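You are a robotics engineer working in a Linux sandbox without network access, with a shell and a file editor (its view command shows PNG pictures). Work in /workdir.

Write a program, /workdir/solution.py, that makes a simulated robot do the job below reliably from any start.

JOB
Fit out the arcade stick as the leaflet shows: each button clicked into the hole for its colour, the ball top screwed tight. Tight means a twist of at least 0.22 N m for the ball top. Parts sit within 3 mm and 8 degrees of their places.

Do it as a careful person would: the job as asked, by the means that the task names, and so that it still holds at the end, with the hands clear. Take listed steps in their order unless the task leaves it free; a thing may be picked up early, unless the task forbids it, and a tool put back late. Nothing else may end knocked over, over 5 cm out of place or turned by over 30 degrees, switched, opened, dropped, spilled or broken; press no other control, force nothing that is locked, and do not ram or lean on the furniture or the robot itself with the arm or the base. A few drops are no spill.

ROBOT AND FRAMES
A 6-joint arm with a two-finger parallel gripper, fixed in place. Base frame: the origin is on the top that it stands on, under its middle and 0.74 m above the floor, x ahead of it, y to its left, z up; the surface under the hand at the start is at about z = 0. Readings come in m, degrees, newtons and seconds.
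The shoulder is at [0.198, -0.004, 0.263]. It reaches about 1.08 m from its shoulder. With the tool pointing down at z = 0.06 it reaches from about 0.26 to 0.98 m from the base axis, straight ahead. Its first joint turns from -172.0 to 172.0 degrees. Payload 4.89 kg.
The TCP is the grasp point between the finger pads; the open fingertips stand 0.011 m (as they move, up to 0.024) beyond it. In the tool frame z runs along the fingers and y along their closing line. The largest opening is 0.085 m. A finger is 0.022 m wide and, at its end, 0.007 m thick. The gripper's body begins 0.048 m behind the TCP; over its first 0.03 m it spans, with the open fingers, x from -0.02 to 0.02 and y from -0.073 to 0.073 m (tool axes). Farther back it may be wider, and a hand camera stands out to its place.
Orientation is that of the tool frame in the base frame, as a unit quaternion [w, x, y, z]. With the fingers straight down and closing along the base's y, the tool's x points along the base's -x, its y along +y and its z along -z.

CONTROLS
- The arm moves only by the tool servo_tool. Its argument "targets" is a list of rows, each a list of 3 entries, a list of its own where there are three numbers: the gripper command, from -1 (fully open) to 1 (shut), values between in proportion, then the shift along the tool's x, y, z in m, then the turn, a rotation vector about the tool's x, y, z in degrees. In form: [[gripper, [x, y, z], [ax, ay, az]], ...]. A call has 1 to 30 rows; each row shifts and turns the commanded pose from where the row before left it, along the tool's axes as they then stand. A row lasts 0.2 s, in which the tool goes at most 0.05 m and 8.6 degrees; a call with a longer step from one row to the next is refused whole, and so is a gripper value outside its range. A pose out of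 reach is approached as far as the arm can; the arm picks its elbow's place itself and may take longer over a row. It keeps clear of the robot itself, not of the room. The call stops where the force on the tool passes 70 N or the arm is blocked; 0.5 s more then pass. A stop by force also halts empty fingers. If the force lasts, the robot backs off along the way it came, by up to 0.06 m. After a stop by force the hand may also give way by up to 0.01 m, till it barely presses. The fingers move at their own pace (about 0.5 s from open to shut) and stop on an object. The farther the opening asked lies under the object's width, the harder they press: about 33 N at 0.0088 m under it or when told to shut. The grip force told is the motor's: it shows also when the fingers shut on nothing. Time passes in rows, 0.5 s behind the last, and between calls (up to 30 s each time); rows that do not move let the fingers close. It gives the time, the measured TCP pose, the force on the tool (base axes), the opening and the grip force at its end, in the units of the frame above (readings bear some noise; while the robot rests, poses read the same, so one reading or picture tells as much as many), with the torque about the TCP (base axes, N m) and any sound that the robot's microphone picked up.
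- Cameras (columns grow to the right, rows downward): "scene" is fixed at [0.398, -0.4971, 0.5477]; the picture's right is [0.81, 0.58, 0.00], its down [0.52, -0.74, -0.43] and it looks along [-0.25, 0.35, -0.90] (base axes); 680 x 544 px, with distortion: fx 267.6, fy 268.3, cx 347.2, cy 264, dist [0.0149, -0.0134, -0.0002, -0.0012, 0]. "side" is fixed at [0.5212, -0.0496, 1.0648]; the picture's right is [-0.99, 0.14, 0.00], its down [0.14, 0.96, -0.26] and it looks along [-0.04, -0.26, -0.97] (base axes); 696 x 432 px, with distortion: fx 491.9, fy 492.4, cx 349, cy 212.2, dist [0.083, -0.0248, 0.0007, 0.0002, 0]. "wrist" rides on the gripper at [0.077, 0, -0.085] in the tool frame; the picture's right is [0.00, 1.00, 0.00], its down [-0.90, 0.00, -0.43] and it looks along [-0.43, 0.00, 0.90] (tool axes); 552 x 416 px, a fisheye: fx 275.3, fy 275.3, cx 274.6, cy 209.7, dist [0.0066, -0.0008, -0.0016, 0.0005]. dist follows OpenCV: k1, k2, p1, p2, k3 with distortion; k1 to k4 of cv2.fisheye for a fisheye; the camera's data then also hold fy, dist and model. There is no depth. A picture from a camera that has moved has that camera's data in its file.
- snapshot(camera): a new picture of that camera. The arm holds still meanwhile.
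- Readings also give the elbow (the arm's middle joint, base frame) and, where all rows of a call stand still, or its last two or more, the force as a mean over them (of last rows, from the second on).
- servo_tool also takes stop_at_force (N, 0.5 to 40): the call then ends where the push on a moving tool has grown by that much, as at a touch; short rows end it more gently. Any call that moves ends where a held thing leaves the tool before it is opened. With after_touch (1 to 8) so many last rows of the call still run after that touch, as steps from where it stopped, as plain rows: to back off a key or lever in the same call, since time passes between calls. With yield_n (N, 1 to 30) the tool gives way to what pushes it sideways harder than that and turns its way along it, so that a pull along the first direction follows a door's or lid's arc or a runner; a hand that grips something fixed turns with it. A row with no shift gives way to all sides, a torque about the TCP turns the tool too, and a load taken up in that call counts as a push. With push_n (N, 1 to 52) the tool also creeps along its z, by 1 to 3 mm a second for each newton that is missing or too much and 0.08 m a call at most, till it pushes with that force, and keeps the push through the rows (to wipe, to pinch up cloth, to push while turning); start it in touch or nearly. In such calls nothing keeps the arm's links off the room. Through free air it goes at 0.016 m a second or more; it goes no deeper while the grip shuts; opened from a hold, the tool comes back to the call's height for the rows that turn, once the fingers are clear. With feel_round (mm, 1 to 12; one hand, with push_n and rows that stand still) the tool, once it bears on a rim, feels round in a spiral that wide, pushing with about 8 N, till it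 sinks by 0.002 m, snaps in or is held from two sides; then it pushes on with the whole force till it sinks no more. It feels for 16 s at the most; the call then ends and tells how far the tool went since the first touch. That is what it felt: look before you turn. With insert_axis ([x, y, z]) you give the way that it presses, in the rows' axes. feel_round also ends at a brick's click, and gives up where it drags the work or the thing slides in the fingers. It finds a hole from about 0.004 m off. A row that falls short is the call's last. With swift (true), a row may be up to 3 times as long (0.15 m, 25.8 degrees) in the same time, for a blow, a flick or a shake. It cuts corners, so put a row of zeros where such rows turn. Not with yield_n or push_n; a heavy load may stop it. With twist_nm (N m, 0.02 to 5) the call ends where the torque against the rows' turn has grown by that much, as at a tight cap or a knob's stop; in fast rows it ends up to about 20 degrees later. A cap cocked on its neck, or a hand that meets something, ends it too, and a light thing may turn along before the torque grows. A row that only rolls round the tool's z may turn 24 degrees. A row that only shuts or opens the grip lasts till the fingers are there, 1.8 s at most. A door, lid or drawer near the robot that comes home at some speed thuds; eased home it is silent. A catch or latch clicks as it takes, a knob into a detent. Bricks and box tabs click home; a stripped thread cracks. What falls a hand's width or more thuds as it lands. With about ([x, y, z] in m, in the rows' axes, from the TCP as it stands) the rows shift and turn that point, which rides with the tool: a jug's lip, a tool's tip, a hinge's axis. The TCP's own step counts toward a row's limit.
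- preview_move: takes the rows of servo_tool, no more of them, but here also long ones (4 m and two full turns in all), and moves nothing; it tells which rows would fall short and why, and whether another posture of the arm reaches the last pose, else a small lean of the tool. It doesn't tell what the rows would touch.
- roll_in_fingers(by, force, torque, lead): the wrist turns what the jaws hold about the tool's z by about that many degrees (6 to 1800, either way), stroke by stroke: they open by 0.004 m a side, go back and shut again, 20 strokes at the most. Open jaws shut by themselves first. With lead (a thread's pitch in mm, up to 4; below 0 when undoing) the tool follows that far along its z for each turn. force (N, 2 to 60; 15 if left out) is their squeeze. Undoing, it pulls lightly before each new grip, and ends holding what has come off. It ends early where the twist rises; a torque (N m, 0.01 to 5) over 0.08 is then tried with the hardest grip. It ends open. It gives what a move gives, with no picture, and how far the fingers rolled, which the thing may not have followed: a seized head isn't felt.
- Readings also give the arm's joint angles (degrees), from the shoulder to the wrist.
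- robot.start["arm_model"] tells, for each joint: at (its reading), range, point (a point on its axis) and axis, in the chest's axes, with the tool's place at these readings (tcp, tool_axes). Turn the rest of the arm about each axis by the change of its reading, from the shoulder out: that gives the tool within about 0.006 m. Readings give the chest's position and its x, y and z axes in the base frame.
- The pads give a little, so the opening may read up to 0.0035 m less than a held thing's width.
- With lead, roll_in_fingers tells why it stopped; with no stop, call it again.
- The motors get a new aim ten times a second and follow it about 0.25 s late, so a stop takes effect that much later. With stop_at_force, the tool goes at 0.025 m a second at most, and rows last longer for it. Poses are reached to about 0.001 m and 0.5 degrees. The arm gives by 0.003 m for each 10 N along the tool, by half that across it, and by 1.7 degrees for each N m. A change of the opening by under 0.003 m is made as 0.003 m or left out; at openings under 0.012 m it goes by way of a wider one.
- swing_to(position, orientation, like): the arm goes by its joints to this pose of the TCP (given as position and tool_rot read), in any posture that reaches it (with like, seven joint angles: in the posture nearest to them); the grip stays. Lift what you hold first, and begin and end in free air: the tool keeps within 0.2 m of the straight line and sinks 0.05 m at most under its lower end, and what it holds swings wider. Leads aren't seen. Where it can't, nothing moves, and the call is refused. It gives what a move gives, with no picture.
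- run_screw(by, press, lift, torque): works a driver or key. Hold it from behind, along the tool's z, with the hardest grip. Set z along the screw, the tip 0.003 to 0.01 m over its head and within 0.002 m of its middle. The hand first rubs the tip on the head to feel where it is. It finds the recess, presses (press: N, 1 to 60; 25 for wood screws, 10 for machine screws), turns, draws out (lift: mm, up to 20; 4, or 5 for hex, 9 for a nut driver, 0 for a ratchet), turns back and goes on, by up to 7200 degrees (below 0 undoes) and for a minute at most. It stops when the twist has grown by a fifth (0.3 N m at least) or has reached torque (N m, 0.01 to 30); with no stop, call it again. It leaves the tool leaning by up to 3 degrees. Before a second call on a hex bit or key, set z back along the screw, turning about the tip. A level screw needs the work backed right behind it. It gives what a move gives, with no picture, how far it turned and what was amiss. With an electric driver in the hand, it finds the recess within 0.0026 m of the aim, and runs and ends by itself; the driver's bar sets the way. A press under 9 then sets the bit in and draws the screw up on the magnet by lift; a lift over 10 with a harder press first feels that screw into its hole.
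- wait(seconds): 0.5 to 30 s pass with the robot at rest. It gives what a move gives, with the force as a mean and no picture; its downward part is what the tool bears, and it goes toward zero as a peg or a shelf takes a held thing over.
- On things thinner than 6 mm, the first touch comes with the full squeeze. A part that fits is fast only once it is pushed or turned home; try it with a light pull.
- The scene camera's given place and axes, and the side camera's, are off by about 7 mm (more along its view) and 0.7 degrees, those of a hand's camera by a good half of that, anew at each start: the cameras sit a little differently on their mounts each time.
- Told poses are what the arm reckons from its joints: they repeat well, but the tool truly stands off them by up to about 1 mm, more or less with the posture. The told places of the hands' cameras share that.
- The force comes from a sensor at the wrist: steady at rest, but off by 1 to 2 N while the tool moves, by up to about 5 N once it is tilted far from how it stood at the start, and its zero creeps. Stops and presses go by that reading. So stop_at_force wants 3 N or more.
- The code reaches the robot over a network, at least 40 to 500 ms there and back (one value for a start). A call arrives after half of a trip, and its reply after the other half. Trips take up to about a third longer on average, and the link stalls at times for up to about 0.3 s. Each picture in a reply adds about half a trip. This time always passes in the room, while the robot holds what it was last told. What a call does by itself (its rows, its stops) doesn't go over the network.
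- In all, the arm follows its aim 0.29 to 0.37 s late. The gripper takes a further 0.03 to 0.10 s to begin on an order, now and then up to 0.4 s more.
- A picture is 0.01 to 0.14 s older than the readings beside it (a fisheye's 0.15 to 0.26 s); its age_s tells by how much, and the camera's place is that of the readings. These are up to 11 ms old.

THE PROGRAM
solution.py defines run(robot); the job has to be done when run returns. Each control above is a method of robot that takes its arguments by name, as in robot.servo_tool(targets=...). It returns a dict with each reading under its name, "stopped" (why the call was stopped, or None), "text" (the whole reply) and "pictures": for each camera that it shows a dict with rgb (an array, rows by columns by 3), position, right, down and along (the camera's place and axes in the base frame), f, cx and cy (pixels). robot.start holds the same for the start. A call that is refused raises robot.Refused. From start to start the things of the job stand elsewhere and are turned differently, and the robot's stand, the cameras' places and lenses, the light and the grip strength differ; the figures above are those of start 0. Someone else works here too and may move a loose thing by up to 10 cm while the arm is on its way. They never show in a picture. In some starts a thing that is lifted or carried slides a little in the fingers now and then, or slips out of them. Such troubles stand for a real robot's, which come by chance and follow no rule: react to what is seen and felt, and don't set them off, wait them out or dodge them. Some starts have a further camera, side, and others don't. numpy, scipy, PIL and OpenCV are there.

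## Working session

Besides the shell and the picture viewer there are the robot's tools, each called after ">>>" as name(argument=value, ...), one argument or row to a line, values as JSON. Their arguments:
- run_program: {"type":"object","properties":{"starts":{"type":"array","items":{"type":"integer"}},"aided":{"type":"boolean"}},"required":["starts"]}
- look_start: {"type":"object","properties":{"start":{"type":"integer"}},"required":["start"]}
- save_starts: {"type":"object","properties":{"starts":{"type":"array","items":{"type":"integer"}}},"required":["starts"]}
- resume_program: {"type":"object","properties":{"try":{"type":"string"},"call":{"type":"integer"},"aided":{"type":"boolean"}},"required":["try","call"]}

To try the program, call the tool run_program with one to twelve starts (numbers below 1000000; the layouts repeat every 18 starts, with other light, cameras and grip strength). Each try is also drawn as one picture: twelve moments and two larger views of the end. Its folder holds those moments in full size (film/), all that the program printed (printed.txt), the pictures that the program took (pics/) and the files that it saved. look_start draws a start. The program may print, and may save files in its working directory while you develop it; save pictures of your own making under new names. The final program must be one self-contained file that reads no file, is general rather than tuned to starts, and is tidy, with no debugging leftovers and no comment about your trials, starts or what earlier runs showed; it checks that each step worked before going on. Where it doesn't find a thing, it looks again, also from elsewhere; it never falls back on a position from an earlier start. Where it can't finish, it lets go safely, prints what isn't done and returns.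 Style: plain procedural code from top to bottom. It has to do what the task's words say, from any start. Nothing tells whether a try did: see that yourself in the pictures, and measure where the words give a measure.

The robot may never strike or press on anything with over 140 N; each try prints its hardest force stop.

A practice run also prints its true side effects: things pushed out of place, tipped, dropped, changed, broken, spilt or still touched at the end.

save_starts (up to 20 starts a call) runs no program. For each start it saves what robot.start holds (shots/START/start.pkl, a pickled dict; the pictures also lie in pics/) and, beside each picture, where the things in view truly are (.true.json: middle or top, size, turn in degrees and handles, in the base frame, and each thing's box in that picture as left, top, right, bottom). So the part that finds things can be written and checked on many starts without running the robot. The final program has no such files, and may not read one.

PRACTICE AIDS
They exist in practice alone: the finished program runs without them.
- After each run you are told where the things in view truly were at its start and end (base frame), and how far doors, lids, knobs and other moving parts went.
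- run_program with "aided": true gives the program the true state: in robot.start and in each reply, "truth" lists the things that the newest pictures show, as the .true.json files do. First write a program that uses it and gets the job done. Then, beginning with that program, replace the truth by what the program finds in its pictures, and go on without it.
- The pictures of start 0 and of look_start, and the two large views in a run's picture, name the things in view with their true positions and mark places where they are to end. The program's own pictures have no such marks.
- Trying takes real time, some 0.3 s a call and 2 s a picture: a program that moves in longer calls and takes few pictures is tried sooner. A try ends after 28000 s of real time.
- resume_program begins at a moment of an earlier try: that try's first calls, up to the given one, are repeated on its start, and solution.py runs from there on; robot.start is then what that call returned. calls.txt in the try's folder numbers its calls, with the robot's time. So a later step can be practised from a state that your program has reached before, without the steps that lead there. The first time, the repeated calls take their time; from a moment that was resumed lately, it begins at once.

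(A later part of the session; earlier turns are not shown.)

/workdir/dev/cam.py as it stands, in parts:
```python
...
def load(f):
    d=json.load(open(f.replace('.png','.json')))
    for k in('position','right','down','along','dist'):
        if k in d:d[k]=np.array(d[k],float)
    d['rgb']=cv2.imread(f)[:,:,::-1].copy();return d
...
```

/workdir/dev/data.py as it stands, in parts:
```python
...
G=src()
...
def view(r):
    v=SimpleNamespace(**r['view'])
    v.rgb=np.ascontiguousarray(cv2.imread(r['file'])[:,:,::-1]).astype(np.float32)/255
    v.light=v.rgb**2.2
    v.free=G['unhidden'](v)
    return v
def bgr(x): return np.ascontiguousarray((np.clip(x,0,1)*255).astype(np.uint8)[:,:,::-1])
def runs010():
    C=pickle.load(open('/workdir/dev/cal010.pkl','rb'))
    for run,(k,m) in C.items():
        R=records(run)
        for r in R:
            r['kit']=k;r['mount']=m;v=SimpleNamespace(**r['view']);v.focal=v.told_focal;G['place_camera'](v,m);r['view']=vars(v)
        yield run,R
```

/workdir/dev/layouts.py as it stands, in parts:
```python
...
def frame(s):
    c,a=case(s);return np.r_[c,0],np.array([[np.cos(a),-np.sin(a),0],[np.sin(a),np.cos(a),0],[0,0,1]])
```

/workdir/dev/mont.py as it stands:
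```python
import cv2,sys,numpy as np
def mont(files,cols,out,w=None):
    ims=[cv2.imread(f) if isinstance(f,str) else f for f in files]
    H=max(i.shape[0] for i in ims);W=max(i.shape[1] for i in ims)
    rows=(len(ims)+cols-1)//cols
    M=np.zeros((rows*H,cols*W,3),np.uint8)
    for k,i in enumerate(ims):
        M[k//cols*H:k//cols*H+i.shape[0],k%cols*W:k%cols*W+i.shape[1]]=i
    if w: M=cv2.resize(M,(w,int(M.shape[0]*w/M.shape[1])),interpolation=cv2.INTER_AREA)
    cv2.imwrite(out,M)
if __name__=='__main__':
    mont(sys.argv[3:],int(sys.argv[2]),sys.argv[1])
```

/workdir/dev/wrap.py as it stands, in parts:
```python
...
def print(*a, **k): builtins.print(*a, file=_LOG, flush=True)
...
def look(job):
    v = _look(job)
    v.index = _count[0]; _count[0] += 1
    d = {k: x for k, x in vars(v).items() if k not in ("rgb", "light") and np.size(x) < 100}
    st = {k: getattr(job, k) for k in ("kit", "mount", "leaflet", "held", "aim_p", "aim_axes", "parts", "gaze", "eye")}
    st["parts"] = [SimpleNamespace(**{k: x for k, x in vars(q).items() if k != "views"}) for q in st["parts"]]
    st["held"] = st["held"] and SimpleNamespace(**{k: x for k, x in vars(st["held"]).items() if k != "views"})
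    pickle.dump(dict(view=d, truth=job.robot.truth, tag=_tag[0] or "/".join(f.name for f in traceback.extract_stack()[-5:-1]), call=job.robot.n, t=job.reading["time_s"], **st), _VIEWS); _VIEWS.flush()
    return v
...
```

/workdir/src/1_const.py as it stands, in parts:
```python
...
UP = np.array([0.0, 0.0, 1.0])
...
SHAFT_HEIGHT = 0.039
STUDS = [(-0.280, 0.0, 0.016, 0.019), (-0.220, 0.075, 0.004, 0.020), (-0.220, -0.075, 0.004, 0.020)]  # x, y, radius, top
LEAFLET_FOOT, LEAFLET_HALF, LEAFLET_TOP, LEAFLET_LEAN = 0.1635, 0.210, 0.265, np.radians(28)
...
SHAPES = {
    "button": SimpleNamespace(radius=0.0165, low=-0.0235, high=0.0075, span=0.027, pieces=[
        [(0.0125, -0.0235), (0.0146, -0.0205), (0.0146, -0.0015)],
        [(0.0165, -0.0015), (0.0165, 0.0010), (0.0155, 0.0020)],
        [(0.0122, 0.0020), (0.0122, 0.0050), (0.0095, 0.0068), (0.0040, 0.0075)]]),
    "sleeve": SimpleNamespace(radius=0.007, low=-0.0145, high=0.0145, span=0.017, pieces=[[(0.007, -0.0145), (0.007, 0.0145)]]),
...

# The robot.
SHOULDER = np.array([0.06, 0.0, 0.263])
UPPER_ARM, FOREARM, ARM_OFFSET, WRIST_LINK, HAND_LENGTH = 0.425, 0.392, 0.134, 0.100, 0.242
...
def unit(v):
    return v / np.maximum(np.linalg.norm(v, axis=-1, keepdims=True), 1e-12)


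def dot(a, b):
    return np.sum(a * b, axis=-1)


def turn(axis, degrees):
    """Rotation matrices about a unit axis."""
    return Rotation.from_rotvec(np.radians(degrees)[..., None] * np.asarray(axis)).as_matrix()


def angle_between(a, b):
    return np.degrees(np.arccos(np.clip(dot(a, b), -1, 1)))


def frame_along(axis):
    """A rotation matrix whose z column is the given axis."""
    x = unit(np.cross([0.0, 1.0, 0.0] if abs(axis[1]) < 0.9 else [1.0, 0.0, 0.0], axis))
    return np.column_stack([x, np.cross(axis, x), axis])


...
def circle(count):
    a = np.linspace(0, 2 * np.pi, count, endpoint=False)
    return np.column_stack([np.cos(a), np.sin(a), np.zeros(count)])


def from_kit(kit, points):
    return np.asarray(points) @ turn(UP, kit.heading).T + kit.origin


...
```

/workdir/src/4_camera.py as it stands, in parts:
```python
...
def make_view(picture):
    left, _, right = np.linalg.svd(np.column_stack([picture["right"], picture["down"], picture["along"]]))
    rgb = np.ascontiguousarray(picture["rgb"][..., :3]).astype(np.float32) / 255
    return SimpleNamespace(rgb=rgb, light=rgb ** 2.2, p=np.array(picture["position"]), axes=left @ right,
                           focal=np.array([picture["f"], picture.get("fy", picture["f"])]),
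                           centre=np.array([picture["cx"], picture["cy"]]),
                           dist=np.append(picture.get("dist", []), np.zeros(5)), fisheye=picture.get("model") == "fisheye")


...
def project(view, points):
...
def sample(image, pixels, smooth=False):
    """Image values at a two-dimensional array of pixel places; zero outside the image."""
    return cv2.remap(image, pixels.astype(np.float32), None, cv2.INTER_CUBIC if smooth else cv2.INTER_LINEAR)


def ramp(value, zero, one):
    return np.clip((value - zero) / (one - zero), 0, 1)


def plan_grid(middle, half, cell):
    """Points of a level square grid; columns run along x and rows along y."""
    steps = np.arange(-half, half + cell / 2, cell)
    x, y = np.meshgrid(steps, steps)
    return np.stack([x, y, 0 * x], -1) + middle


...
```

View /workdir/dev/a.png

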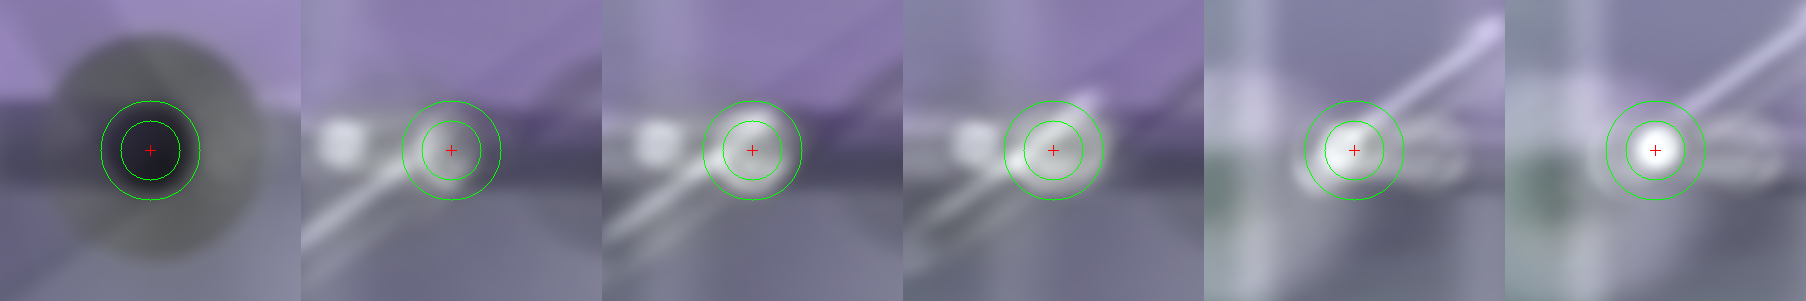

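View /workdir/dev/m1.png

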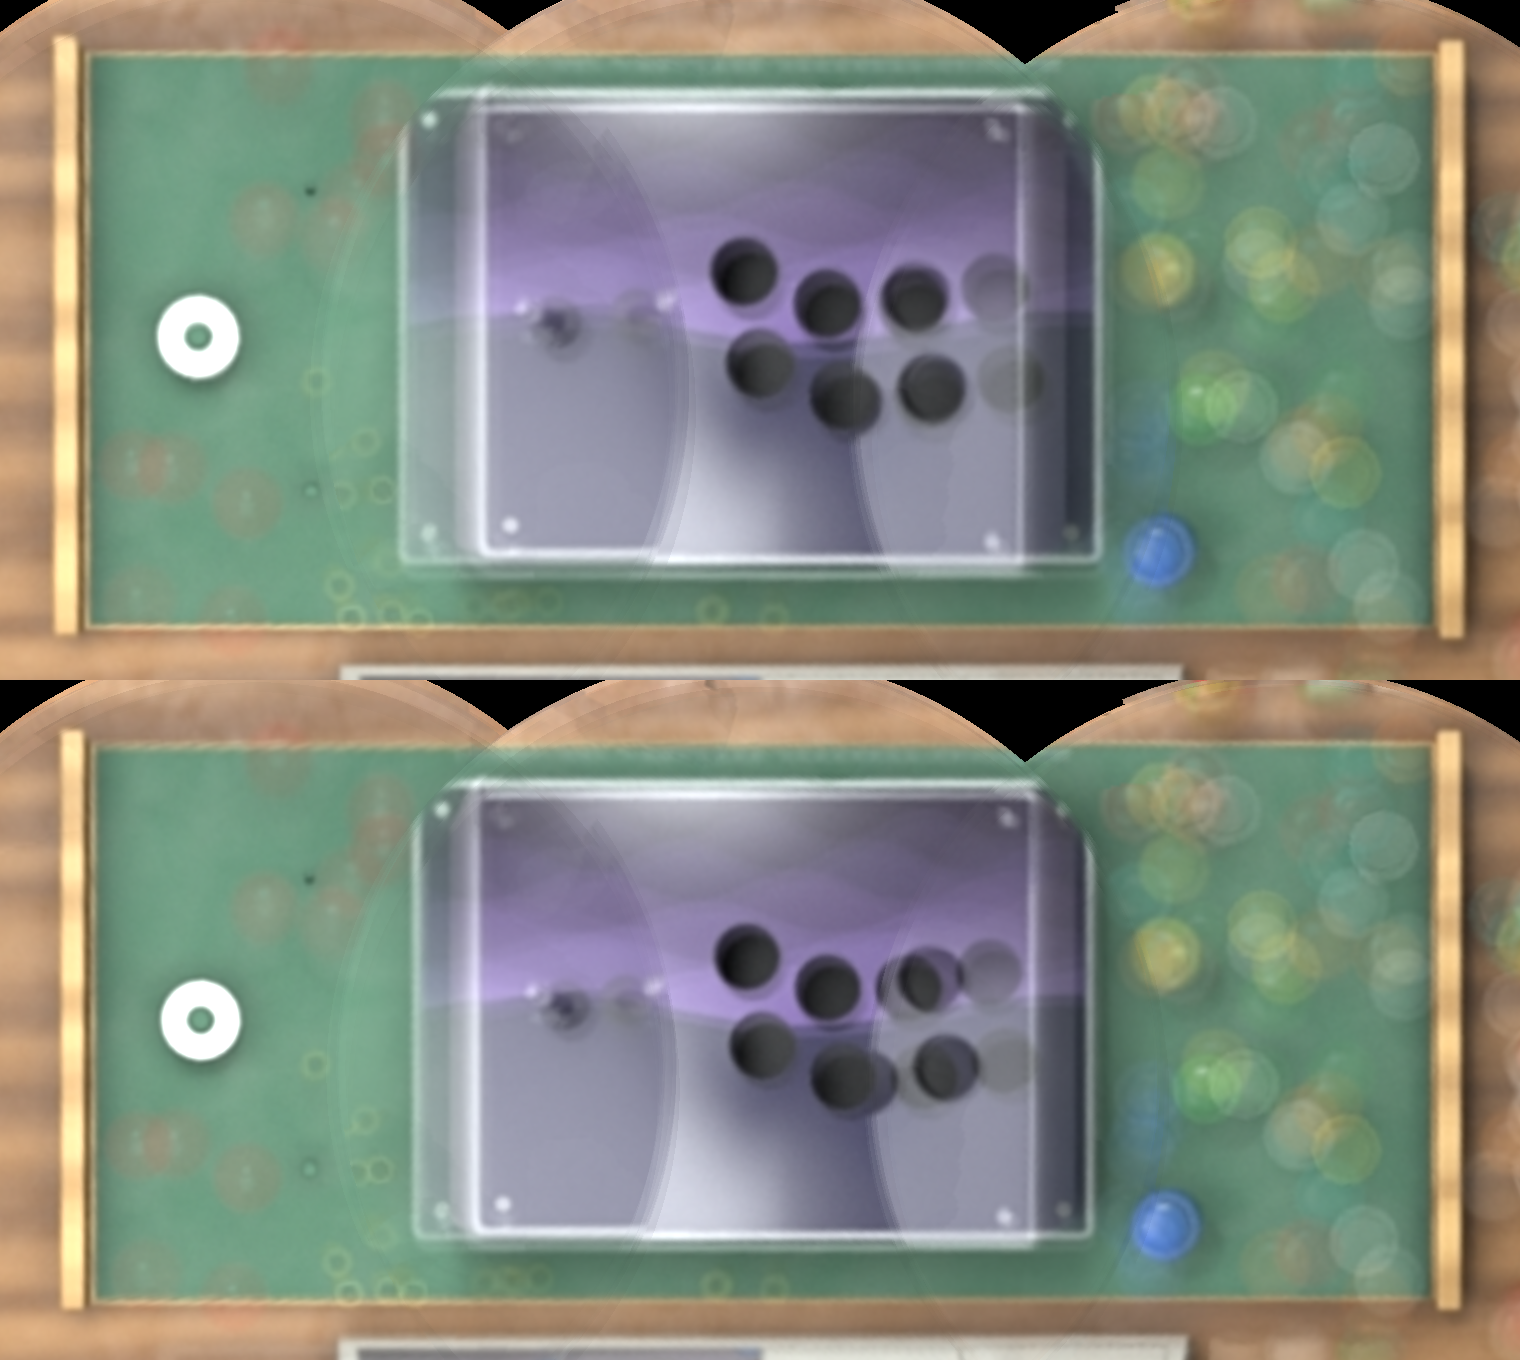

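```bash
cd /workdir && sed -i 's/^SHAFT = .*/SHAFT = np.array([-0.085, -0.0022, PANEL_Z])/; s/(-0.220, 0.075, 0.004, 0.020), (-0.220, -0.075, 0.004, 0.020)/(-0.225, 0.075, 0.003, 0.018), (-0.225, -0.075, 0.003, 0.018)/' src/1_const.py && cd dev && cat > t_col.py <<'E'
from data import *
from mont import mont
globals().update(G)
import collections
D=collections.defaultdict(list);ims=[]
for run,R in runs010():
    row=collections.defaultdict(list)
    for r in R:
        if r['tag'][0]=='close':
            v=view(r);u=project(v,np.array(r['tag'][2]));n=r['tag'][1].split()[0]
            rad={'dust':0,'shaft':6}.get(n,14)
            c=cv2.getRectSubPix(v.rgb,(61,61),(float(u[0]),float(u[1])))
            y,x=np.mgrid[-30:31,-30:31];q=np.hypot(x,y)
            m=(q<rad) if rad else (q>14)&(q<19)
            row[n].append(c[m])
            if n=='dust' and len(row[n])==1: ims.append(bgr(v.rgb)[::2,::2])
        if r['tag']=='over':
            v=view(r)
            for n,p in(('mat',[-0.19,-0.05,0.008]),('wood',[0,-0.2,0]),('rail',[0.345,0,0.023]),('paper',[0,0.165,0.004]),('panel',[-0.06,0.06,0.06])):
                g=plan_grid(np.array(p),0.015 if n in('mat','wood','panel') else 0.001,0.001);px=project(v,from_kit(r['kit'],g))
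                if sample(v.free,px).min()>0.5: row[n].append(sample(v.rgb,px).reshape(-1,3))
    for n,x in row.items():
        h=cv2.cvtColor(np.median(np.concatenate(x),0)[None,None],cv2.COLOR_RGB2HSV)[0,0];D[n].append(h)
for n,x in D.items(): print('%-7s'%n,' '.join('%3d/%02d/%02d'%(h[0],h[1]*100,h[2]*100) for h in x))
mont(ims,4,'a.png')
E
python3 t_col.py
```

```text
mat     152/08/24 149/19/44 154/25/48 138/23/38 161/29/36 132/22/44 137/24/46 150/23/45 139/22/32 143/24/51 160/35/42 150/28/38
wood     27/39/43  25/40/52  27/40/57  27/40/59  29/32/77  36/26/49  27/29/52
rail     33/48/46  34/45/65  35/41/63  31/47/59  32/39/44  31/46/60  32/47/58  33/43/62  36/43/54  37/44/65  44/35/55  35/41/49
paper    42/13/42  35/09/63  28/12/47  30/13/47 300/01/47  32/14/57  29/22/44  41/10/56  37/06/49  34/21/44 153/08/48  28/33/29
panel   255/11/29 250/09/53 236/14/52 265/12/35 233/24/36 260/08/49 253/09/50 239/14/44 237/18/32 230/11/50 219/27/41 233/18/37
dust     49/06/75 218/00/94 199/05/96  24/06/77 212/07/86  57/02/99  58/00/99  86/01/96 157/02/85  59/00/99 189/12/86 174/02/81
ball      2/82/56   2/74/95   1/75/74   1/77/57   0/77/56   2/80/75   2/78/67   1/74/69   1/77/54   2/78/78   0/69/58   1/76/54
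shaft    49/90/42  49/83/44  49/79/41  48/87/38  51/85/51  48/87/51  46/85/34  48/85/43  53/83/34  50/87/45  55/85/33  47/86/36
blue    223/74/50 223/68/75 225/68/66 225/69/43 224/78/55 223/73/65 223/68/63 224/72/65 226/65/52 223/72/65 222/76/55 223/69/53
yellow   48/85/67  49/71/88  51/79/80  46/83/69  50/79/63  47/85/86  47/73/81  49/82/87  49/77/66  49/82/85  56/77/65  50/77/63
red       2/78/45   1/72/61   0/69/61   1/76/47   0/76/51   2/79/65   1/68/68   1/75/65   1/76/49   2/79/71   1/71/48   1/73/54
green   113/61/30 118/48/59 121/52/52 114/57/30 124/58/42 116/60/55 116/59/54 119/56/51 121/50/43 118/59/61 127/59/47 124/45/38
orange   25/85/67  23/67/87  24/76/79  23/82/60  26/82/66  25/85/84  24/80/74  25/83/81  24/79/69  27/83/97  28/78/56  25/71/62
white    49/07/62  42/02/83 198/01/78  27/07/51 213/06/63 102/12/44  44/05/81  77/02/76 114/01/66  84/04/84 188/12/72 166/03/61
teal    174/78/38 177/66/60 180/67/60 176/69/37 183/79/41 175/75/56 176/71/60 177/74/49 178/82/45 175/73/63 181/77/56 178/74/41
```

View /workdir/dev/a.png

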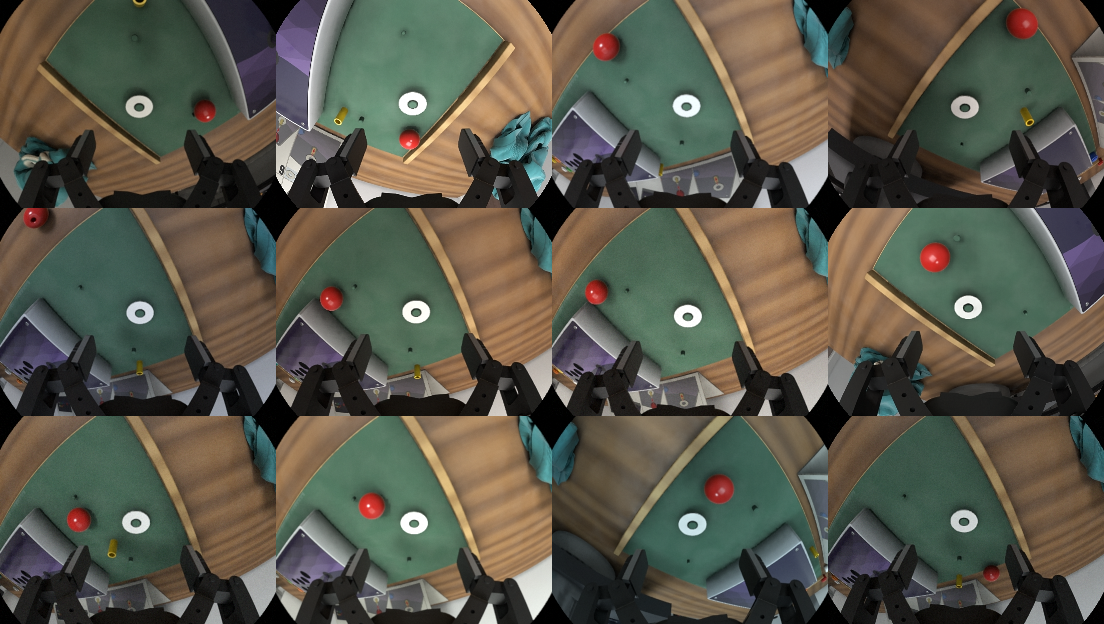

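```bash
cd /workdir/dev && cat > mkset.py <<'E'
from data import *
import collections
S=[]
for run,R in runs010():
    g=collections.OrderedDict()
    for r in R:
        if r['tag'][0]=='close': g.setdefault(r['tag'],[]).append(r)
    for tag,rs in g.items():
        ts=[[t for t in r['truth'] if t['name']==tag[1] and np.linalg.norm(np.array(t['centre'])-tag[2])<0.002] for r in rs]
        if all(ts): S.append(dict(run=run,name=tag[1],truth=ts[0][0],recs=rs))
        else: print('moved',run,tag,[len(t) for t in ts])
pickle.dump(S,open('set010.pkl','wb'));print(len(S))
E
python3 mkset.py; cat > t_mem.py <<'E'
from data import *
from mont import mont
globals().update(G)
S=pickle.load(open('set010.pkl','rb'))
HUES={"red": (1, 14, 0.55), "orange": (25, 12, 0.62), "yellow": (50, 14, 0.58), "green": (119, 20, 0.40), "teal": (178, 18, 0.50), "blue": (224, 20, 0.48)}
def likeness(rgb,colour):
    hue,sat,val=cv2.split(cv2.cvtColor(cv2.GaussianBlur(rgb,(0,0),0.8),cv2.COLOR_RGB2HSV))
    if colour=='white': return ramp(sat,0.24,0.14)*ramp(val,0.2,0.5)
    h,w,s=HUES[colour]
    return ramp(np.abs((hue-h+180)%360-180),w+5,w-4)*ramp(sat,s-0.08,s+0.08)*ramp(val,0.04,0.1)
ims=[]
for s in S:
    n=s['name'].split()[0];c={'dust':'white','ball':'red','shaft':'yellow'}.get(n,n)
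    if n not in sys.argv[1:]: continue
    for r in s['recs']:
        v=view(r);u=project(v,np.array(s['truth']['centre']))
        crop=cv2.getRectSubPix(v.rgb,(90,90),(float(u[0]),float(u[1])))
        ims.append(cv2.resize(np.hstack([bgr(crop),bgr(np.dstack([likeness(crop,c)]*3))]),None,fx=1.3,fy=1.3,interpolation=cv2.INTER_CUBIC))
mont(ims,8,'a.png')
E
python3 t_mem.py white green orange
```

```text
moved /workdir/runs/010_start22 ('close', 'white arcade button', (np.float64(0.27), np.float64(-0.572), np.float64(0.023))) [1, 0]
moved /workdir/runs/010_start25 ('close', 'white arcade button', (np.float64(0.278), np.float64(-0.363), np.float64(0.023))) [0, 0]
130
```

View /workdir/dev/a.png

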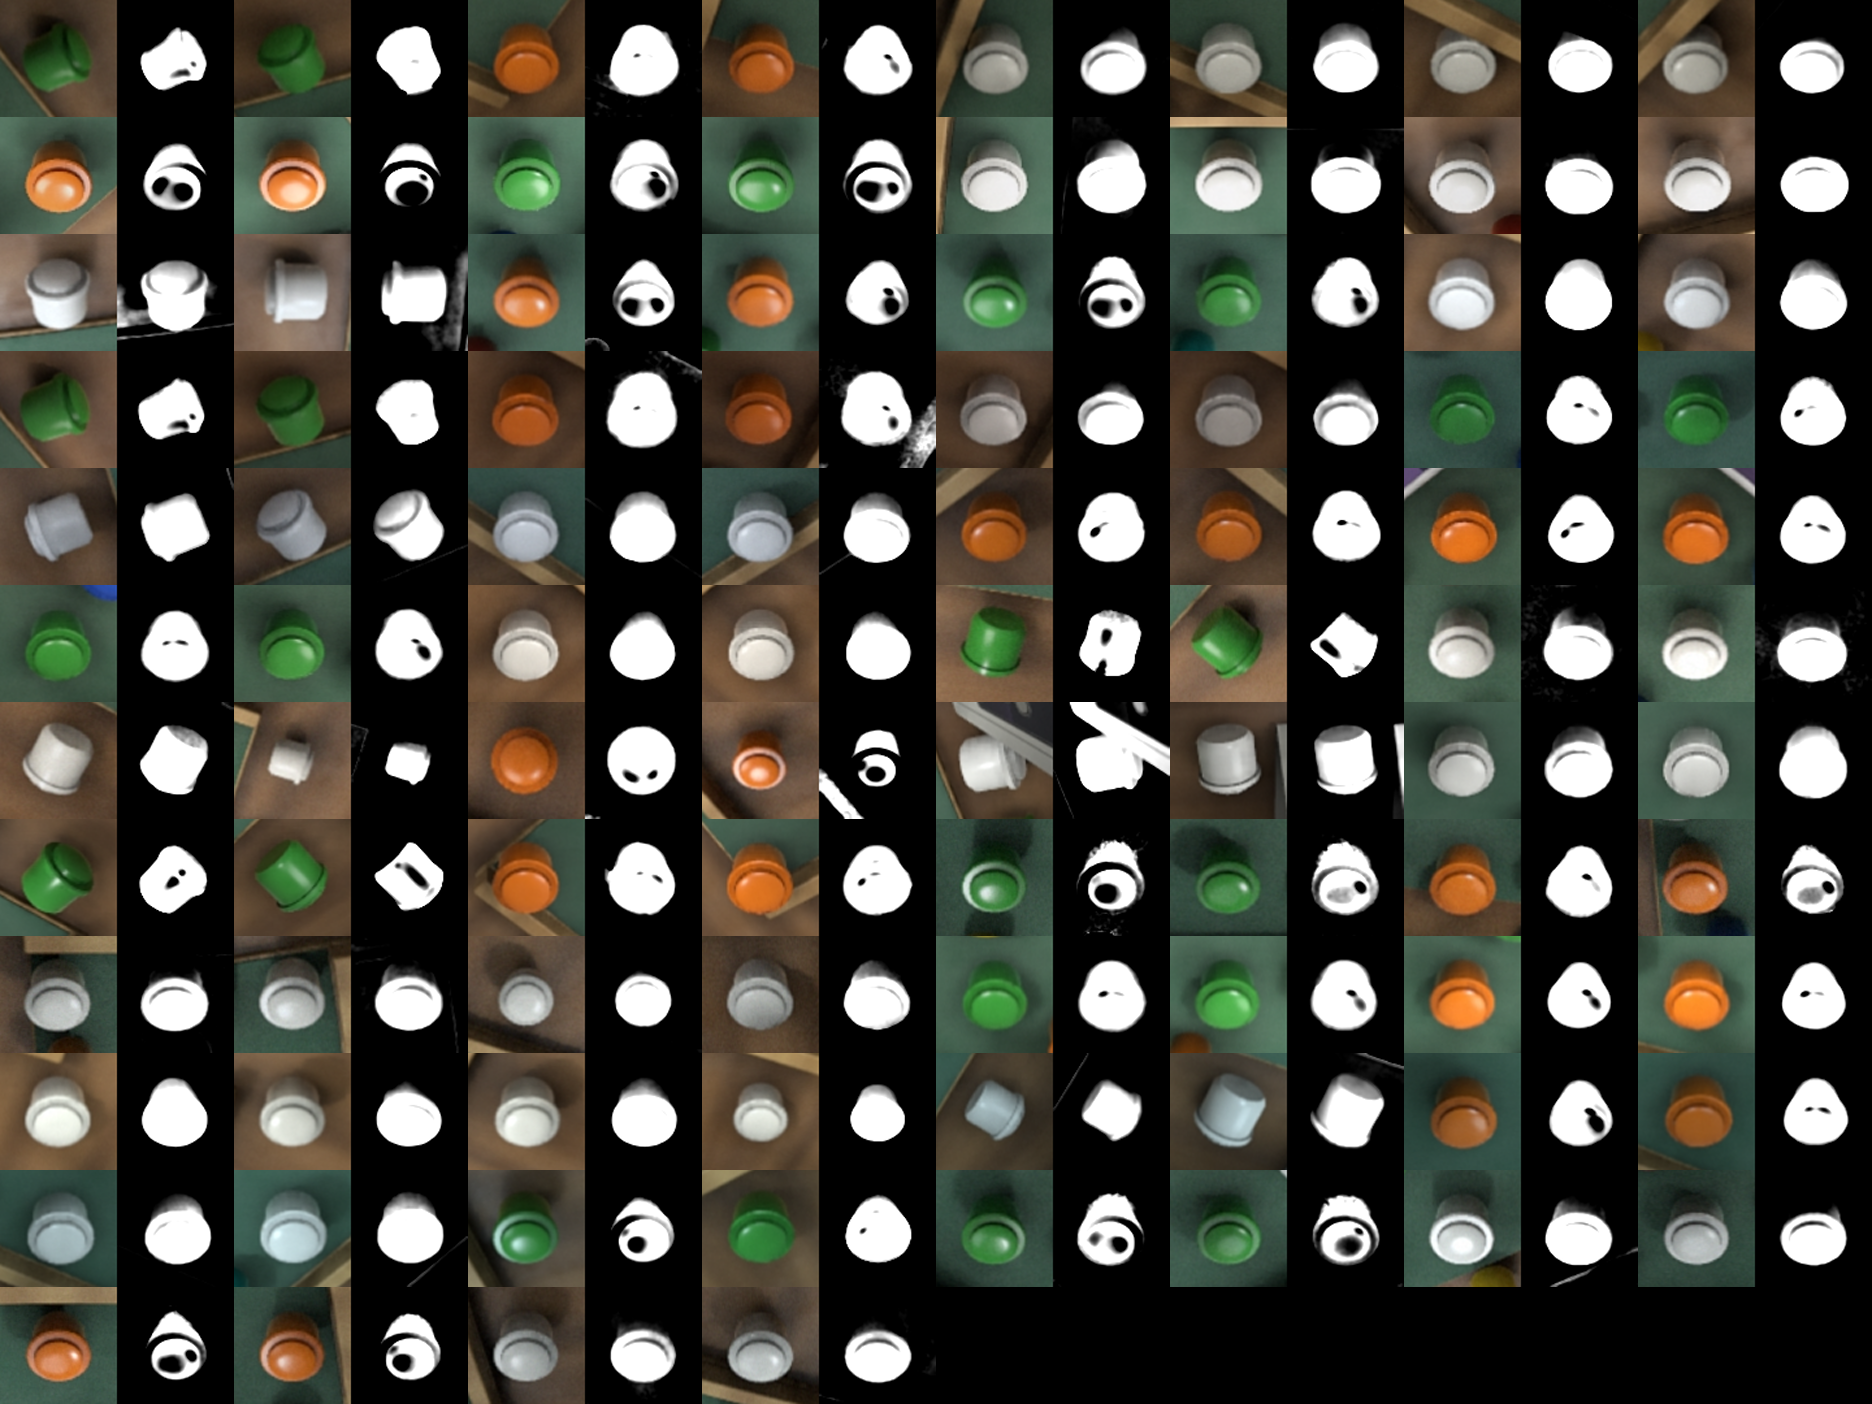

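```bash
cd /workdir && cat > src/6_parts.py <<'E'
# ---------------------------------------------------------------- measuring the loose parts

def likeness(view, colour):
    """An image that is near 1 where a view shows the colour."""
    if colour not in view.maps:
        hue, saturation, value = cv2.split(cv2.cvtColor(cv2.GaussianBlur(view.rgb, (0, 0), 0.7), cv2.COLOR_RGB2HSV))
        if colour == "white":
            like = ramp(saturation, 0.24, 0.14) * ramp(value, 0.15, 0.45)
        else:
            middle, width, least = HUES[colour]
            like = ramp(np.abs((hue - middle + 180) % 360 - 180), width + 5, width - 4)
            like *= ramp(saturation, least - 0.08, least + 0.08) * ramp(value, 0.04, 0.1)
        view.maps[colour] = (like * view.free).astype(np.float32)
    return view.maps[colour]


def outline(view, kind, p, axis):
    """Points of a part that lie on its silhouette, their pixels, and the outward directions in the picture."""
    hulls = []
    for piece in SHAPES[kind].pieces:
        points = p + np.vstack([radius * circle(40) + height * UP for radius, height in piece]) @ frame_along(axis).T
        pixels = project(view, points)
        order = cv2.convexHull(pixels.astype(np.float32), returnPoints=False)[:, 0]
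        order = np.append(order, order[0])
        sides = np.diff(pixels[order], axis=0)
        hulls.append((points[order], pixels[order], unit(sides[:, ::-1] * [1, -1]), np.linalg.norm(sides, axis=1)))
    found = []
    for hull in hulls:
        points, _, normals, lengths = hull
        place = np.interp(np.linspace(0, lengths.sum(), 64, endpoint=False), np.append(0, np.cumsum(lengths)), np.arange(len(points)))
        i = place.astype(int)
        points, normals = points[i] + (place - i)[:, None] * (points[i + 1] - points[i]), normals[i]
        pixels = project(view, points)
        outside = np.ones(len(pixels), bool)
        for other in hulls:
            if other is not hull:
                outside &= (pixels @ other[2].T - dot(other[1][:-1], other[2])).max(1) > 0.1
        found.append(np.hstack([points, pixels, normals])[outside])
    return np.split(np.vstack(found), [3, 5], axis=1)


def edge_evidence(view, colour, pixels, normals, reach):
    """Along each normal, in half pixels to either side: how much it looks like the part's edge, and how steep the light is."""
    steps = np.arange(-2 * reach - 6, 2 * reach + 7) / 2
    places = pixels[:, None] + steps[:, None] * normals[:, None]
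    beside = normals[:, None, ::-1] * [1, -1]
    light = np.mean([sample(view.light, places + k * beside, smooth=True) for k in (-1, 0, 1)], axis=0).clip(0)
    shade = np.log(light + 0.01)
    change = shade[:, 7:-5] - shade[:, 5:-7]
    change = np.linalg.norm(change - 0.6 * change.mean(2, keepdims=True), axis=2)
    like = np.cumsum(sample(likeness(view, colour), places), axis=1)
    inner, outer = (like[:, 6:-6] - like[:, :-12]) / 6, (like[:, 11:-1] - like[:, 5:-7]) / 6
    evidence = 0.5 * (inner - outer) + change / (change + 0.12) * (1 - 0.7 * outer)
    steep = np.linalg.norm(light[:, 7:-5] - light[:, 5:-7], axis=2)
    return evidence, steep, sample(view.free, places).min(1) > 0.5


def peak_places(values):
    """For each row: where its peak lies, in pixels from the middle, and whether it lies inside the row."""
    top = values.argmax(1)
    i = np.clip(top, 1, values.shape[1] - 2)
    before, peak, after = (values[np.arange(len(i)), i + k] for k in (-1, 0, 1))
    between = np.clip(0.5 * (after - before) / (2 * peak - before - after + 1e-9), -1, 1)
    return (i + between - values.shape[1] // 2) / 2, top == i


def fit_outline(views, kind, colour, p, axis, slack, frame=np.eye(3), reaches=(8, 6, 4, 3, 2, 2)):
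    """Moves a part's model until its silhouettes lie on the edges in the views.

    `slack` tells how far it may be expected to shift along (m) and turn about (rad) the axes of `frame`.
    """
    moved = np.zeros(6)
    for reach in reaches:
        normal_matrix, pull = np.diag(1 / np.square(slack)), -moved / np.square(slack)
        for view in views:
            points, pixels, normals = outline(view, kind, p, axis)
            evidence, steep, seen = edge_evidence(view, colour, pixels, normals, reach)
            near = np.exp(-np.linspace(-1, 1, evidence.shape[1]) ** 2 / 3)
            miss, inside = peak_places(near * (evidence if reach > 2 else steep))
            weight = seen * inside * evidence.max(1).clip(0) ** 2 / (1 + (miss / (0.3 * reach)) ** 2) / 0.5
            motions = np.stack([0 * points + column for column in frame.T] + [np.cross(column, points - p) for column in frame.T])
            slopes = dot(project(view, points + 1e-5 * motions) - pixels, normals) / 1e-5
            normal_matrix, pull = normal_matrix + (slopes * weight) @ slopes.T, pull + (slopes * weight) @ miss
        step = np.linalg.solve(normal_matrix, pull)
        moved += step
        p, axis = p + frame @ step[:3], Rotation.from_rotvec(frame @ step[3:]).apply(axis)
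    scores = []
    for view in views:
        evidence, _, seen = edge_evidence(view, colour, *outline(view, kind, p, axis)[1:], 1)
        scores.append(evidence[seen, 2].sum() / max(seen.sum(), 12))
    return SimpleNamespace(kind=kind, colour=colour, p=p, axis=axis, score=np.mean(scores), scores=scores, measured=True)
E
python3 - <<'E'
s=open('/workdir/src/1_const.py').read()
s=s.replace('''
# The robot.''','''# Hue, its spread and the least saturation of each colour.
HUES = {"red": (1, 14, 0.55), "orange": (25, 12, 0.62), "yellow": (50, 14, 0.58),
        "green": (119, 20, 0.40), "teal": (178, 18, 0.50), "blue": (224, 20, 0.48)}

# The robot.''')
open('/workdir/src/1_const.py','w').write(s)
s=open('/workdir/src/4_camera.py').read()
s=s.replace("light=rgb ** 2.2, p=","light=rgb ** 2.2, maps={}, p=")
open('/workdir/src/4_camera.py','w').write(s)
s=open('/workdir/dev/data.py').read()
s=s.replace("    v.light=v.rgb**2.2\n","    v.light=v.rgb**2.2;v.maps={}\n")
s+='''
def kc(name):
    n=name.split()[0]
    return {'dust':('washer','white'),'ball':('ball','red'),'shaft':('sleeve','yellow')}.get(n,('button',n))
def draw(v,part,size=90,k=3,centre=None):
    u=G['project'](v,part.p if centre is None else centre);c=cv2.resize(cv2.getRectSubPix(bgr(v.rgb),(size,size),(float(u[0]),float(u[1]))),None,fx=k,fy=k,interpolation=cv2.INTER_CUBIC)
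    for q in G['outline'](v,part.kind,part.p,part.axis)[1]:
        w=(q-u+size/2)*k-0.5;cv2.circle(c,(int(round(w[0]*8)),int(round(w[1]*8))),5,(255,0,255),-1,cv2.LINE_AA,3)
    return c
'''
open('/workdir/dev/data.py','w').write(s)
s=open('/workdir/dev/wrap.py').read()
s=s.replace('("rgb", "light")','("rgb", "light", "maps")')
open('/workdir/dev/wrap.py','w').write(s)
E
cd dev; cat > t_fit.py <<'E'
from data import *
from mont import mont
import time
globals().update(G)
S=pickle.load(open('set010.pkl','rb'))
ims=[];out=[];t0=time.time()
for si,s in enumerate(S):
    kind,colour=kc(s['name']);t=s['truth'];V=[view(r) for r in s['recs']]
    c=np.array(t['centre'])
    off={'button':0.008,'ball':-0.0015}.get(kind,0)
    axes=[UP] if t['tilt']<5 or kind=='ball' else [turn(UP,a)@turn([1,0,0],t['tilt'])@UP for a in range(0,360,30)]
    F=[fit_outline(V,kind,colour,c+off*a,a,[0.01]*3+[0.3 if kind!='ball' else 1e-4]*3) for a in axes]
    f=max(F,key=lambda f:f.score);s['fit']=f
    out.append([si,t['tilt'],angle_between(f.axis,UP),*(f.p-off*f.axis-c)*1e3,f.score])
    if t['tilt']>5 or (kind!='button' and si<25): ims.append(draw(V[0],f))
    if t['tilt']>5: print(s['run'][-2:],s['name'],np.round(out[-1],2),np.round(sorted([g.score for g in F if angle_between(g.axis,f.axis)>20])[-1:],2))
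    s['row']=out[-1]
print(time.time()-t0)
for k in SHAPES:
    a=np.array([s['row'] for s in S if kc(s['name'])[0]==k and s['truth']['tilt']<5]);print(k,len(a),'mean',a.mean(0)[2:],'sd',a.std(0)[2:],'max',abs(a).max(0)[2:],'minscore',a[:,-1].min())
pickle.dump(S,open('fit010.pkl','wb'))
mont(ims,7,'a.png')
E
python3 t_fit.py
```

```text
19 green arcade button [ 6.   84.   86.13 -0.17 -0.23 -0.12  0.87] [0.77]
21 white arcade button [27.   84.   82.86  0.01  0.5  -0.63  0.68] [0.63]
22 green arcade button [38.   84.   85.39  0.51 -0.74 -0.8   0.85] [0.75]
24 ball top [ 44.   144.     0.     0.06   0.47   0.68   1.04] []
24 yellow arcade button [48.   84.   83.67 -0.02  0.59 -0.9   0.84] [0.78]
24 white arcade button [51.   84.   82.82 -0.47  0.95 -1.14  0.94] [0.8]
25 yellow arcade button [57.   20.   21.94 -0.82 -0.34  0.58  0.81] [0.67]
26 green arcade button [69.   84.   84.53  0.08  0.37 -0.53  0.92] [0.81]
26 white arcade button [73.   84.   84.05  0.27 -0.09 -0.05  0.96] [0.84]
29 red arcade button [79.   84.   85.84 -0.24 -0.02 -0.59  1.  ] [0.82]
29 white arcade button [80.   84.   84.61  0.57 -0.13 -0.37  0.85] [0.79]
29 green arcade button [83.   84.   86.09 -0.03 -0.08 -0.4   0.94] [0.81]
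30 red arcade button [92.   84.   84.34  0.17 -0.67  0.08  1.  ] [0.8]
31 teal arcade button [105.    84.    85.08  -0.75  -0.25  -0.53   1.02] [0.89]
33 white arcade button [113.    84.    84.18   0.57   1.02  -0.65   0.84] [0.76]
34 yellow arcade button [124.    20.    20.24   0.2    0.07   0.38   0.95] []
34 teal arcade button [127.    20.    19.11  -0.71  -0.15   0.6    0.95] [0.71]
8.149125337600708
button 78 mean [ 1.3191  0.0287 -0.0312  0.7086  0.8754] sd [1.4092 0.3971 0.4512 0.4386 0.089 ] max [7.0561 0.9722 1.5975 2.099  1.0293] minscore 0.6007637182871501
sleeve 12 mean [ 2.6111  0.0018 -0.1289 -1.3705  0.9461] sd [1.5831 0.3829 0.5044 0.4797 0.0397] max [7.6851 0.6601 0.8442 2.3754 1.0049] minscore 0.8767254650592804
washer 12 mean [ 2.9961 -0.009  -0.1161  0.3995  0.7408] sd [0.58   0.3813 0.5045 0.4886 0.1129] max [3.5687 0.7372 1.0163 1.2167 0.9887] minscore 0.6127650737762451
ball 11 mean [ 0.     -0.0086 -0.0908  0.8043  1.0819] sd [0.     0.4398 0.4903 0.4835 0.0352] max [0.     0.8013 0.869  1.5217 1.1386] minscore 1.0237728953361511
```

View /workdir/dev/a.png

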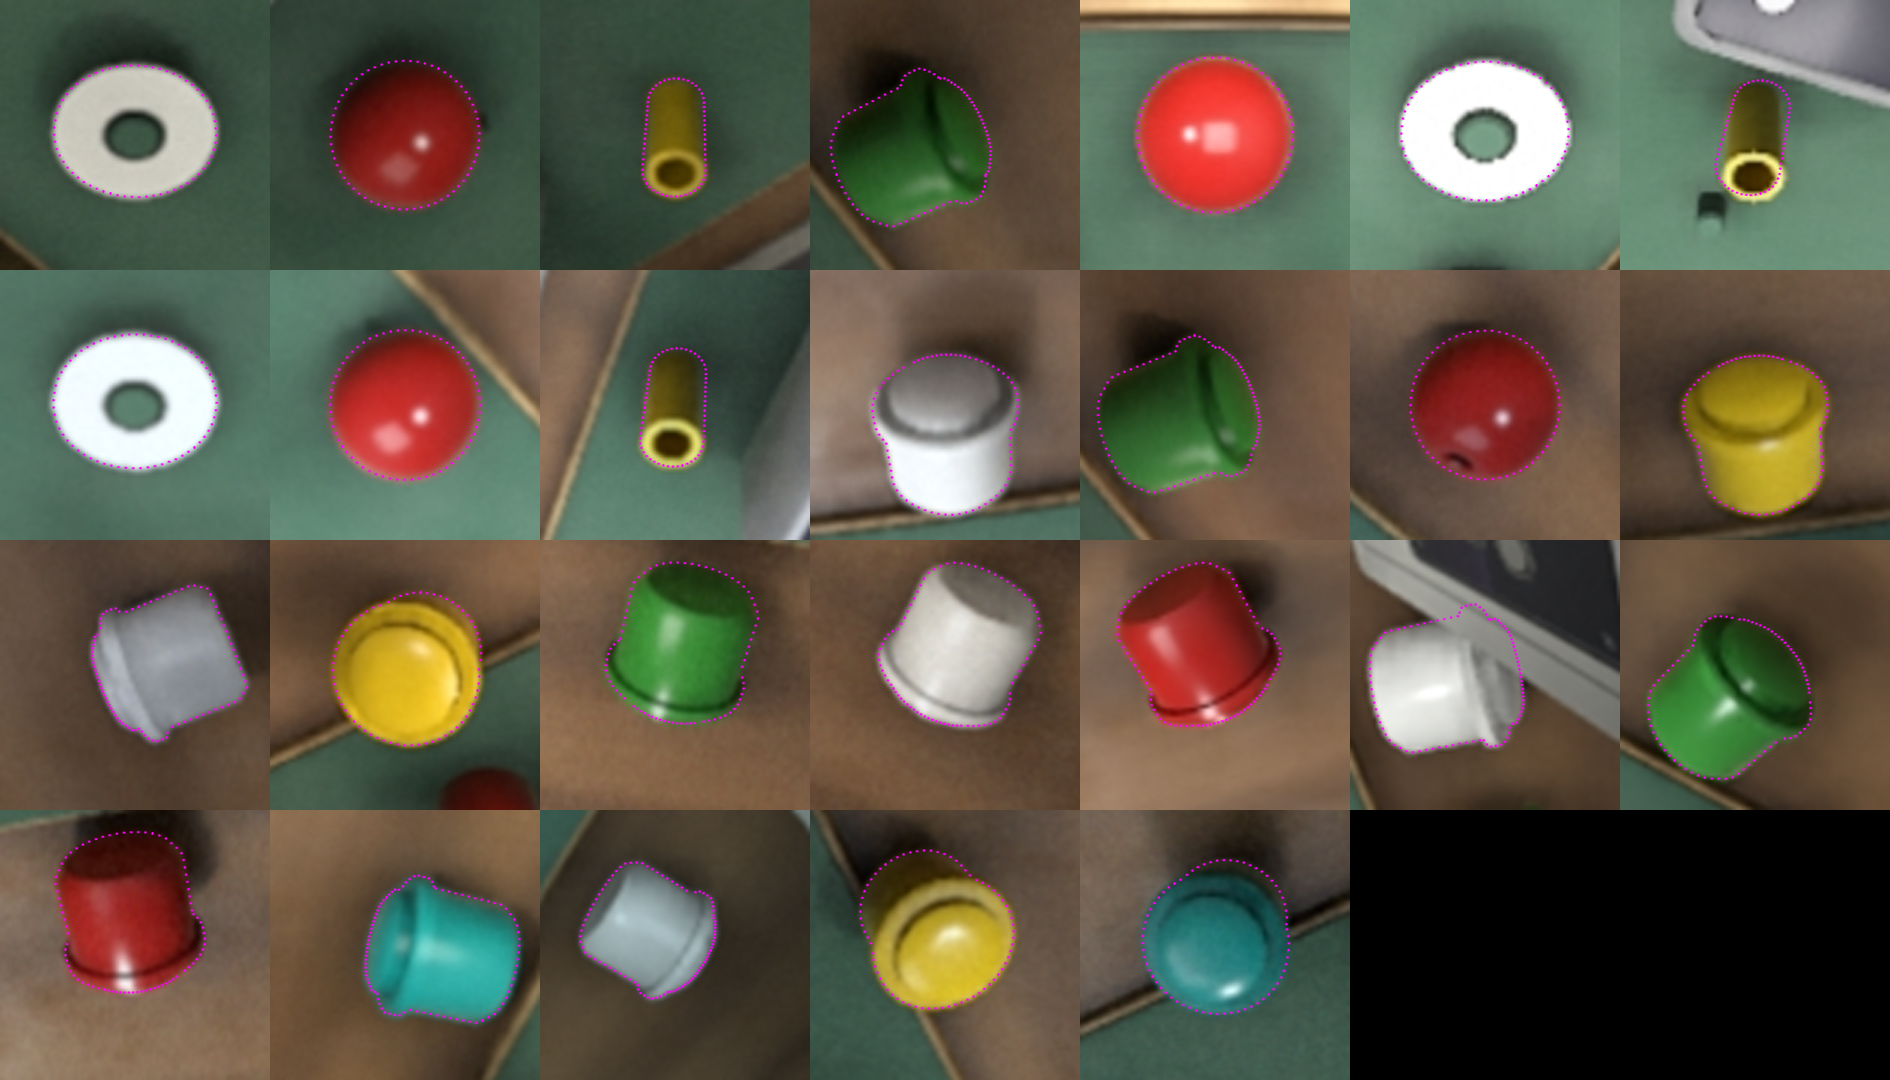

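```bash
cd /workdir/dev; cat > t_shape.py <<'E'
from data import *
globals().update(G)
S=pickle.load(open('fit010.pkl','rb'))
kind=sys.argv[1]
S=[s for s in S if kc(s['name'])[0]==kind]
if kind=='button': S=[s for i,s in enumerate(S) if s['truth']['tilt']>5 or i%5==0]
for s in S: s['V']=[view(r) for r in s['recs']]
def setshape(x):
    x=x/1000
    if kind=='button':
        P=[[(x[0],-0.0235),(x[1],x[2]),(x[3],x[4])],[(x[5],x[4]),(x[5],x[6]),(x[5]-0.001,x[6]+0.001)],[(x[7],0.002),(x[7],x[8]),(0.0095,x[9]),(0.004,x[10])]]
    elif kind=='ball': P=[[(x[0]*np.cos(a),x[0]*np.sin(a)) for a in np.radians(np.arange(-85,90,10))]]
    else: P=[[(x[0],-x[1]),(x[0],x[1])]]
    SHAPES[kind].pieces=P
x=np.array({'button':[12.5,14.6,-20.5,14.6,-1.5,16.5,1,12.2,5,6.8,7.5],'ball':[17.5],'sleeve':[7,14.5],'washer':[19,1.0]}[kind])
for it in range(6):
    setshape(x);A=[];B=[];zs=[]
    for s in S:
        f=s['fit'];up=s['truth']['tilt']<5 or kind=='ball'
        f=s['fit']=fit_outline(s['V'],kind,f.colour,f.p,UP if up else f.axis,[0.01]*3+[1e-5 if up else 0.3]*3,reaches=(3,2,2))
        if s['truth']['tilt']<5: zs.append(f.p[2]-s['recs'][0]['kit'].origin[2]-s['truth']['foot_top_z'][0])
        J=[];M=[];K=[]
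        for v in s['V']:
            setshape(x);pts,px,n=outline(v,kind,f.p,f.axis)
            ev,st,seen=edge_evidence(v,f.colour,px,n,2);miss,ins=peak_places(st);w=np.sqrt(seen*ins*ev.max(1).clip(0)**2/(1+(miss/0.6)**2))
            mo=np.stack([0*pts+c for c in np.eye(3)]+([] if up else [np.cross(c,pts-f.p) for c in np.eye(3)]))
            K.append((dot(project(v,pts+1e-5*mo)-px,n)/1e-5*w).T)
            j=[]
            for k in range(len(x)):
                setshape(x+0.3*np.eye(len(x))[k]);_,q,m=outline(v,kind,f.p,f.axis)
                i=np.linalg.norm(px[:,None]-q,axis=2).argmin(1);d=np.clip(dot(q[i]-px,unit(m[i]+n))/0.3,-2,2);d[abs(d)<0.1]=0;j.append(d*w)
            J.append(np.array(j).T);M.append(miss*w)
        J,M,K=np.vstack(J),np.concatenate(M),np.vstack(K);Pm=np.eye(len(M))-K@np.linalg.pinv(K,1e-4)
        A.append(Pm@J);B.append(Pm@M)
    A,B=np.vstack(A),np.concatenate(B)
    x=x+np.linalg.solve(A.T@A+3*np.eye(len(x)),A.T@B)
    print(x.round(2),'rms',B.std().round(3),'score',np.mean([s['fit'].score for s in S]).round(3),'z',np.mean(zs)*1e3,np.std(zs)*1e3)
E
for k in button sleeve washer ball; do python3 t_shape.py $k; done
```

```text
[ 12.37  14.62 -20.58  14.69  -1.26  16.49   1.06  12.17   5.05   6.72   7.18] rms 0.275 score 0.899 z 24.04065484740744 0.26008769322958614
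[ 12.29  14.62 -20.59  14.7   -1.02  16.5    1.11  12.18   5.07   6.68   7.11] rms 0.269 score 0.898 z 23.995440518281626 0.2667888606269203
[ 12.26  14.62 -20.59  14.71  -0.87  16.5    1.14  12.16   5.1    6.67   7.08] rms 0.269 score 0.897 z 23.94311749331431 0.26250281917683727
[ 12.23  14.62 -20.56  14.7   -0.72  16.51   1.16  12.16   5.12   6.67   7.07] rms 0.267 score 0.897 z 23.913060729535662 0.2582869602202683
[ 12.21  14.62 -20.54  14.71  -0.54  16.52   1.18  12.18   5.13   6.69   7.07] rms 0.268 score 0.896 z 23.874287485166043 0.2636839443395994
[ 12.19  14.62 -20.52  14.72  -0.43  16.53   1.19  12.21   5.12   6.7    7.08] rms 0.266 score 0.896 z 23.84751937009554 0.2584897346877078
[ 6.52 14.55] rms 0.255 score 0.924 z 13.749898395702107 0.5203236324906824
[ 6.42 14.61] rms 0.256 score 1.0 z 14.275143208256207 0.5566391854799435
[ 6.4  14.63] rms 0.268 score 1.008 z 14.381189496841191 0.49021183421614944
[ 6.38 14.67] rms 0.264 score 1.012 z 14.445678614093895 0.3382222556564522
[ 6.38 14.69] rms 0.26 score 1.013 z 14.465423994889163 0.26896687772147587
[ 6.38 14.69] rms 0.261 score 1.013 z 14.467254941348228 0.2561204268594545
[18.97  0.29] rms 0.243 score 0.887 z 1.3427790568275537 0.21491348915169997
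[18.99  0.13] rms 0.217 score 0.753 z 1.7638146250963707 0.22420549593207426
[18.99  0.09] rms 0.211 score 0.731 z 1.8640381977785283 0.2392096933731882
[18.99  0.08] rms 0.21 score 0.727 z 1.8833534045808242 0.2420912998442904
[18.99  0.08] rms 0.21 score 0.726 z 1.8880350794549867 0.2440936571477045
[18.99  0.08] rms 0.21 score 0.726 z 1.888722101520594 0.24428102397577503
[17.45] rms 0.242 score 1.03 z 15.22378380625768 0.2499319571063857
[17.44] rms 0.247 score 1.04 z 15.284287938032952 0.25731878193380575
[17.43] rms 0.248 score 1.043 z 15.312907064494977 0.25700823542518353
[17.43] rms 0.248 score 1.043 z 15.321267255321867 0.25888458022990246
[17.43] rms 0.248 score 1.043 z 15.3239051798932 0.2584629939832906
[17.43] rms 0.248 score 1.043 z 15.325347598529714 0.25843827367048255
```

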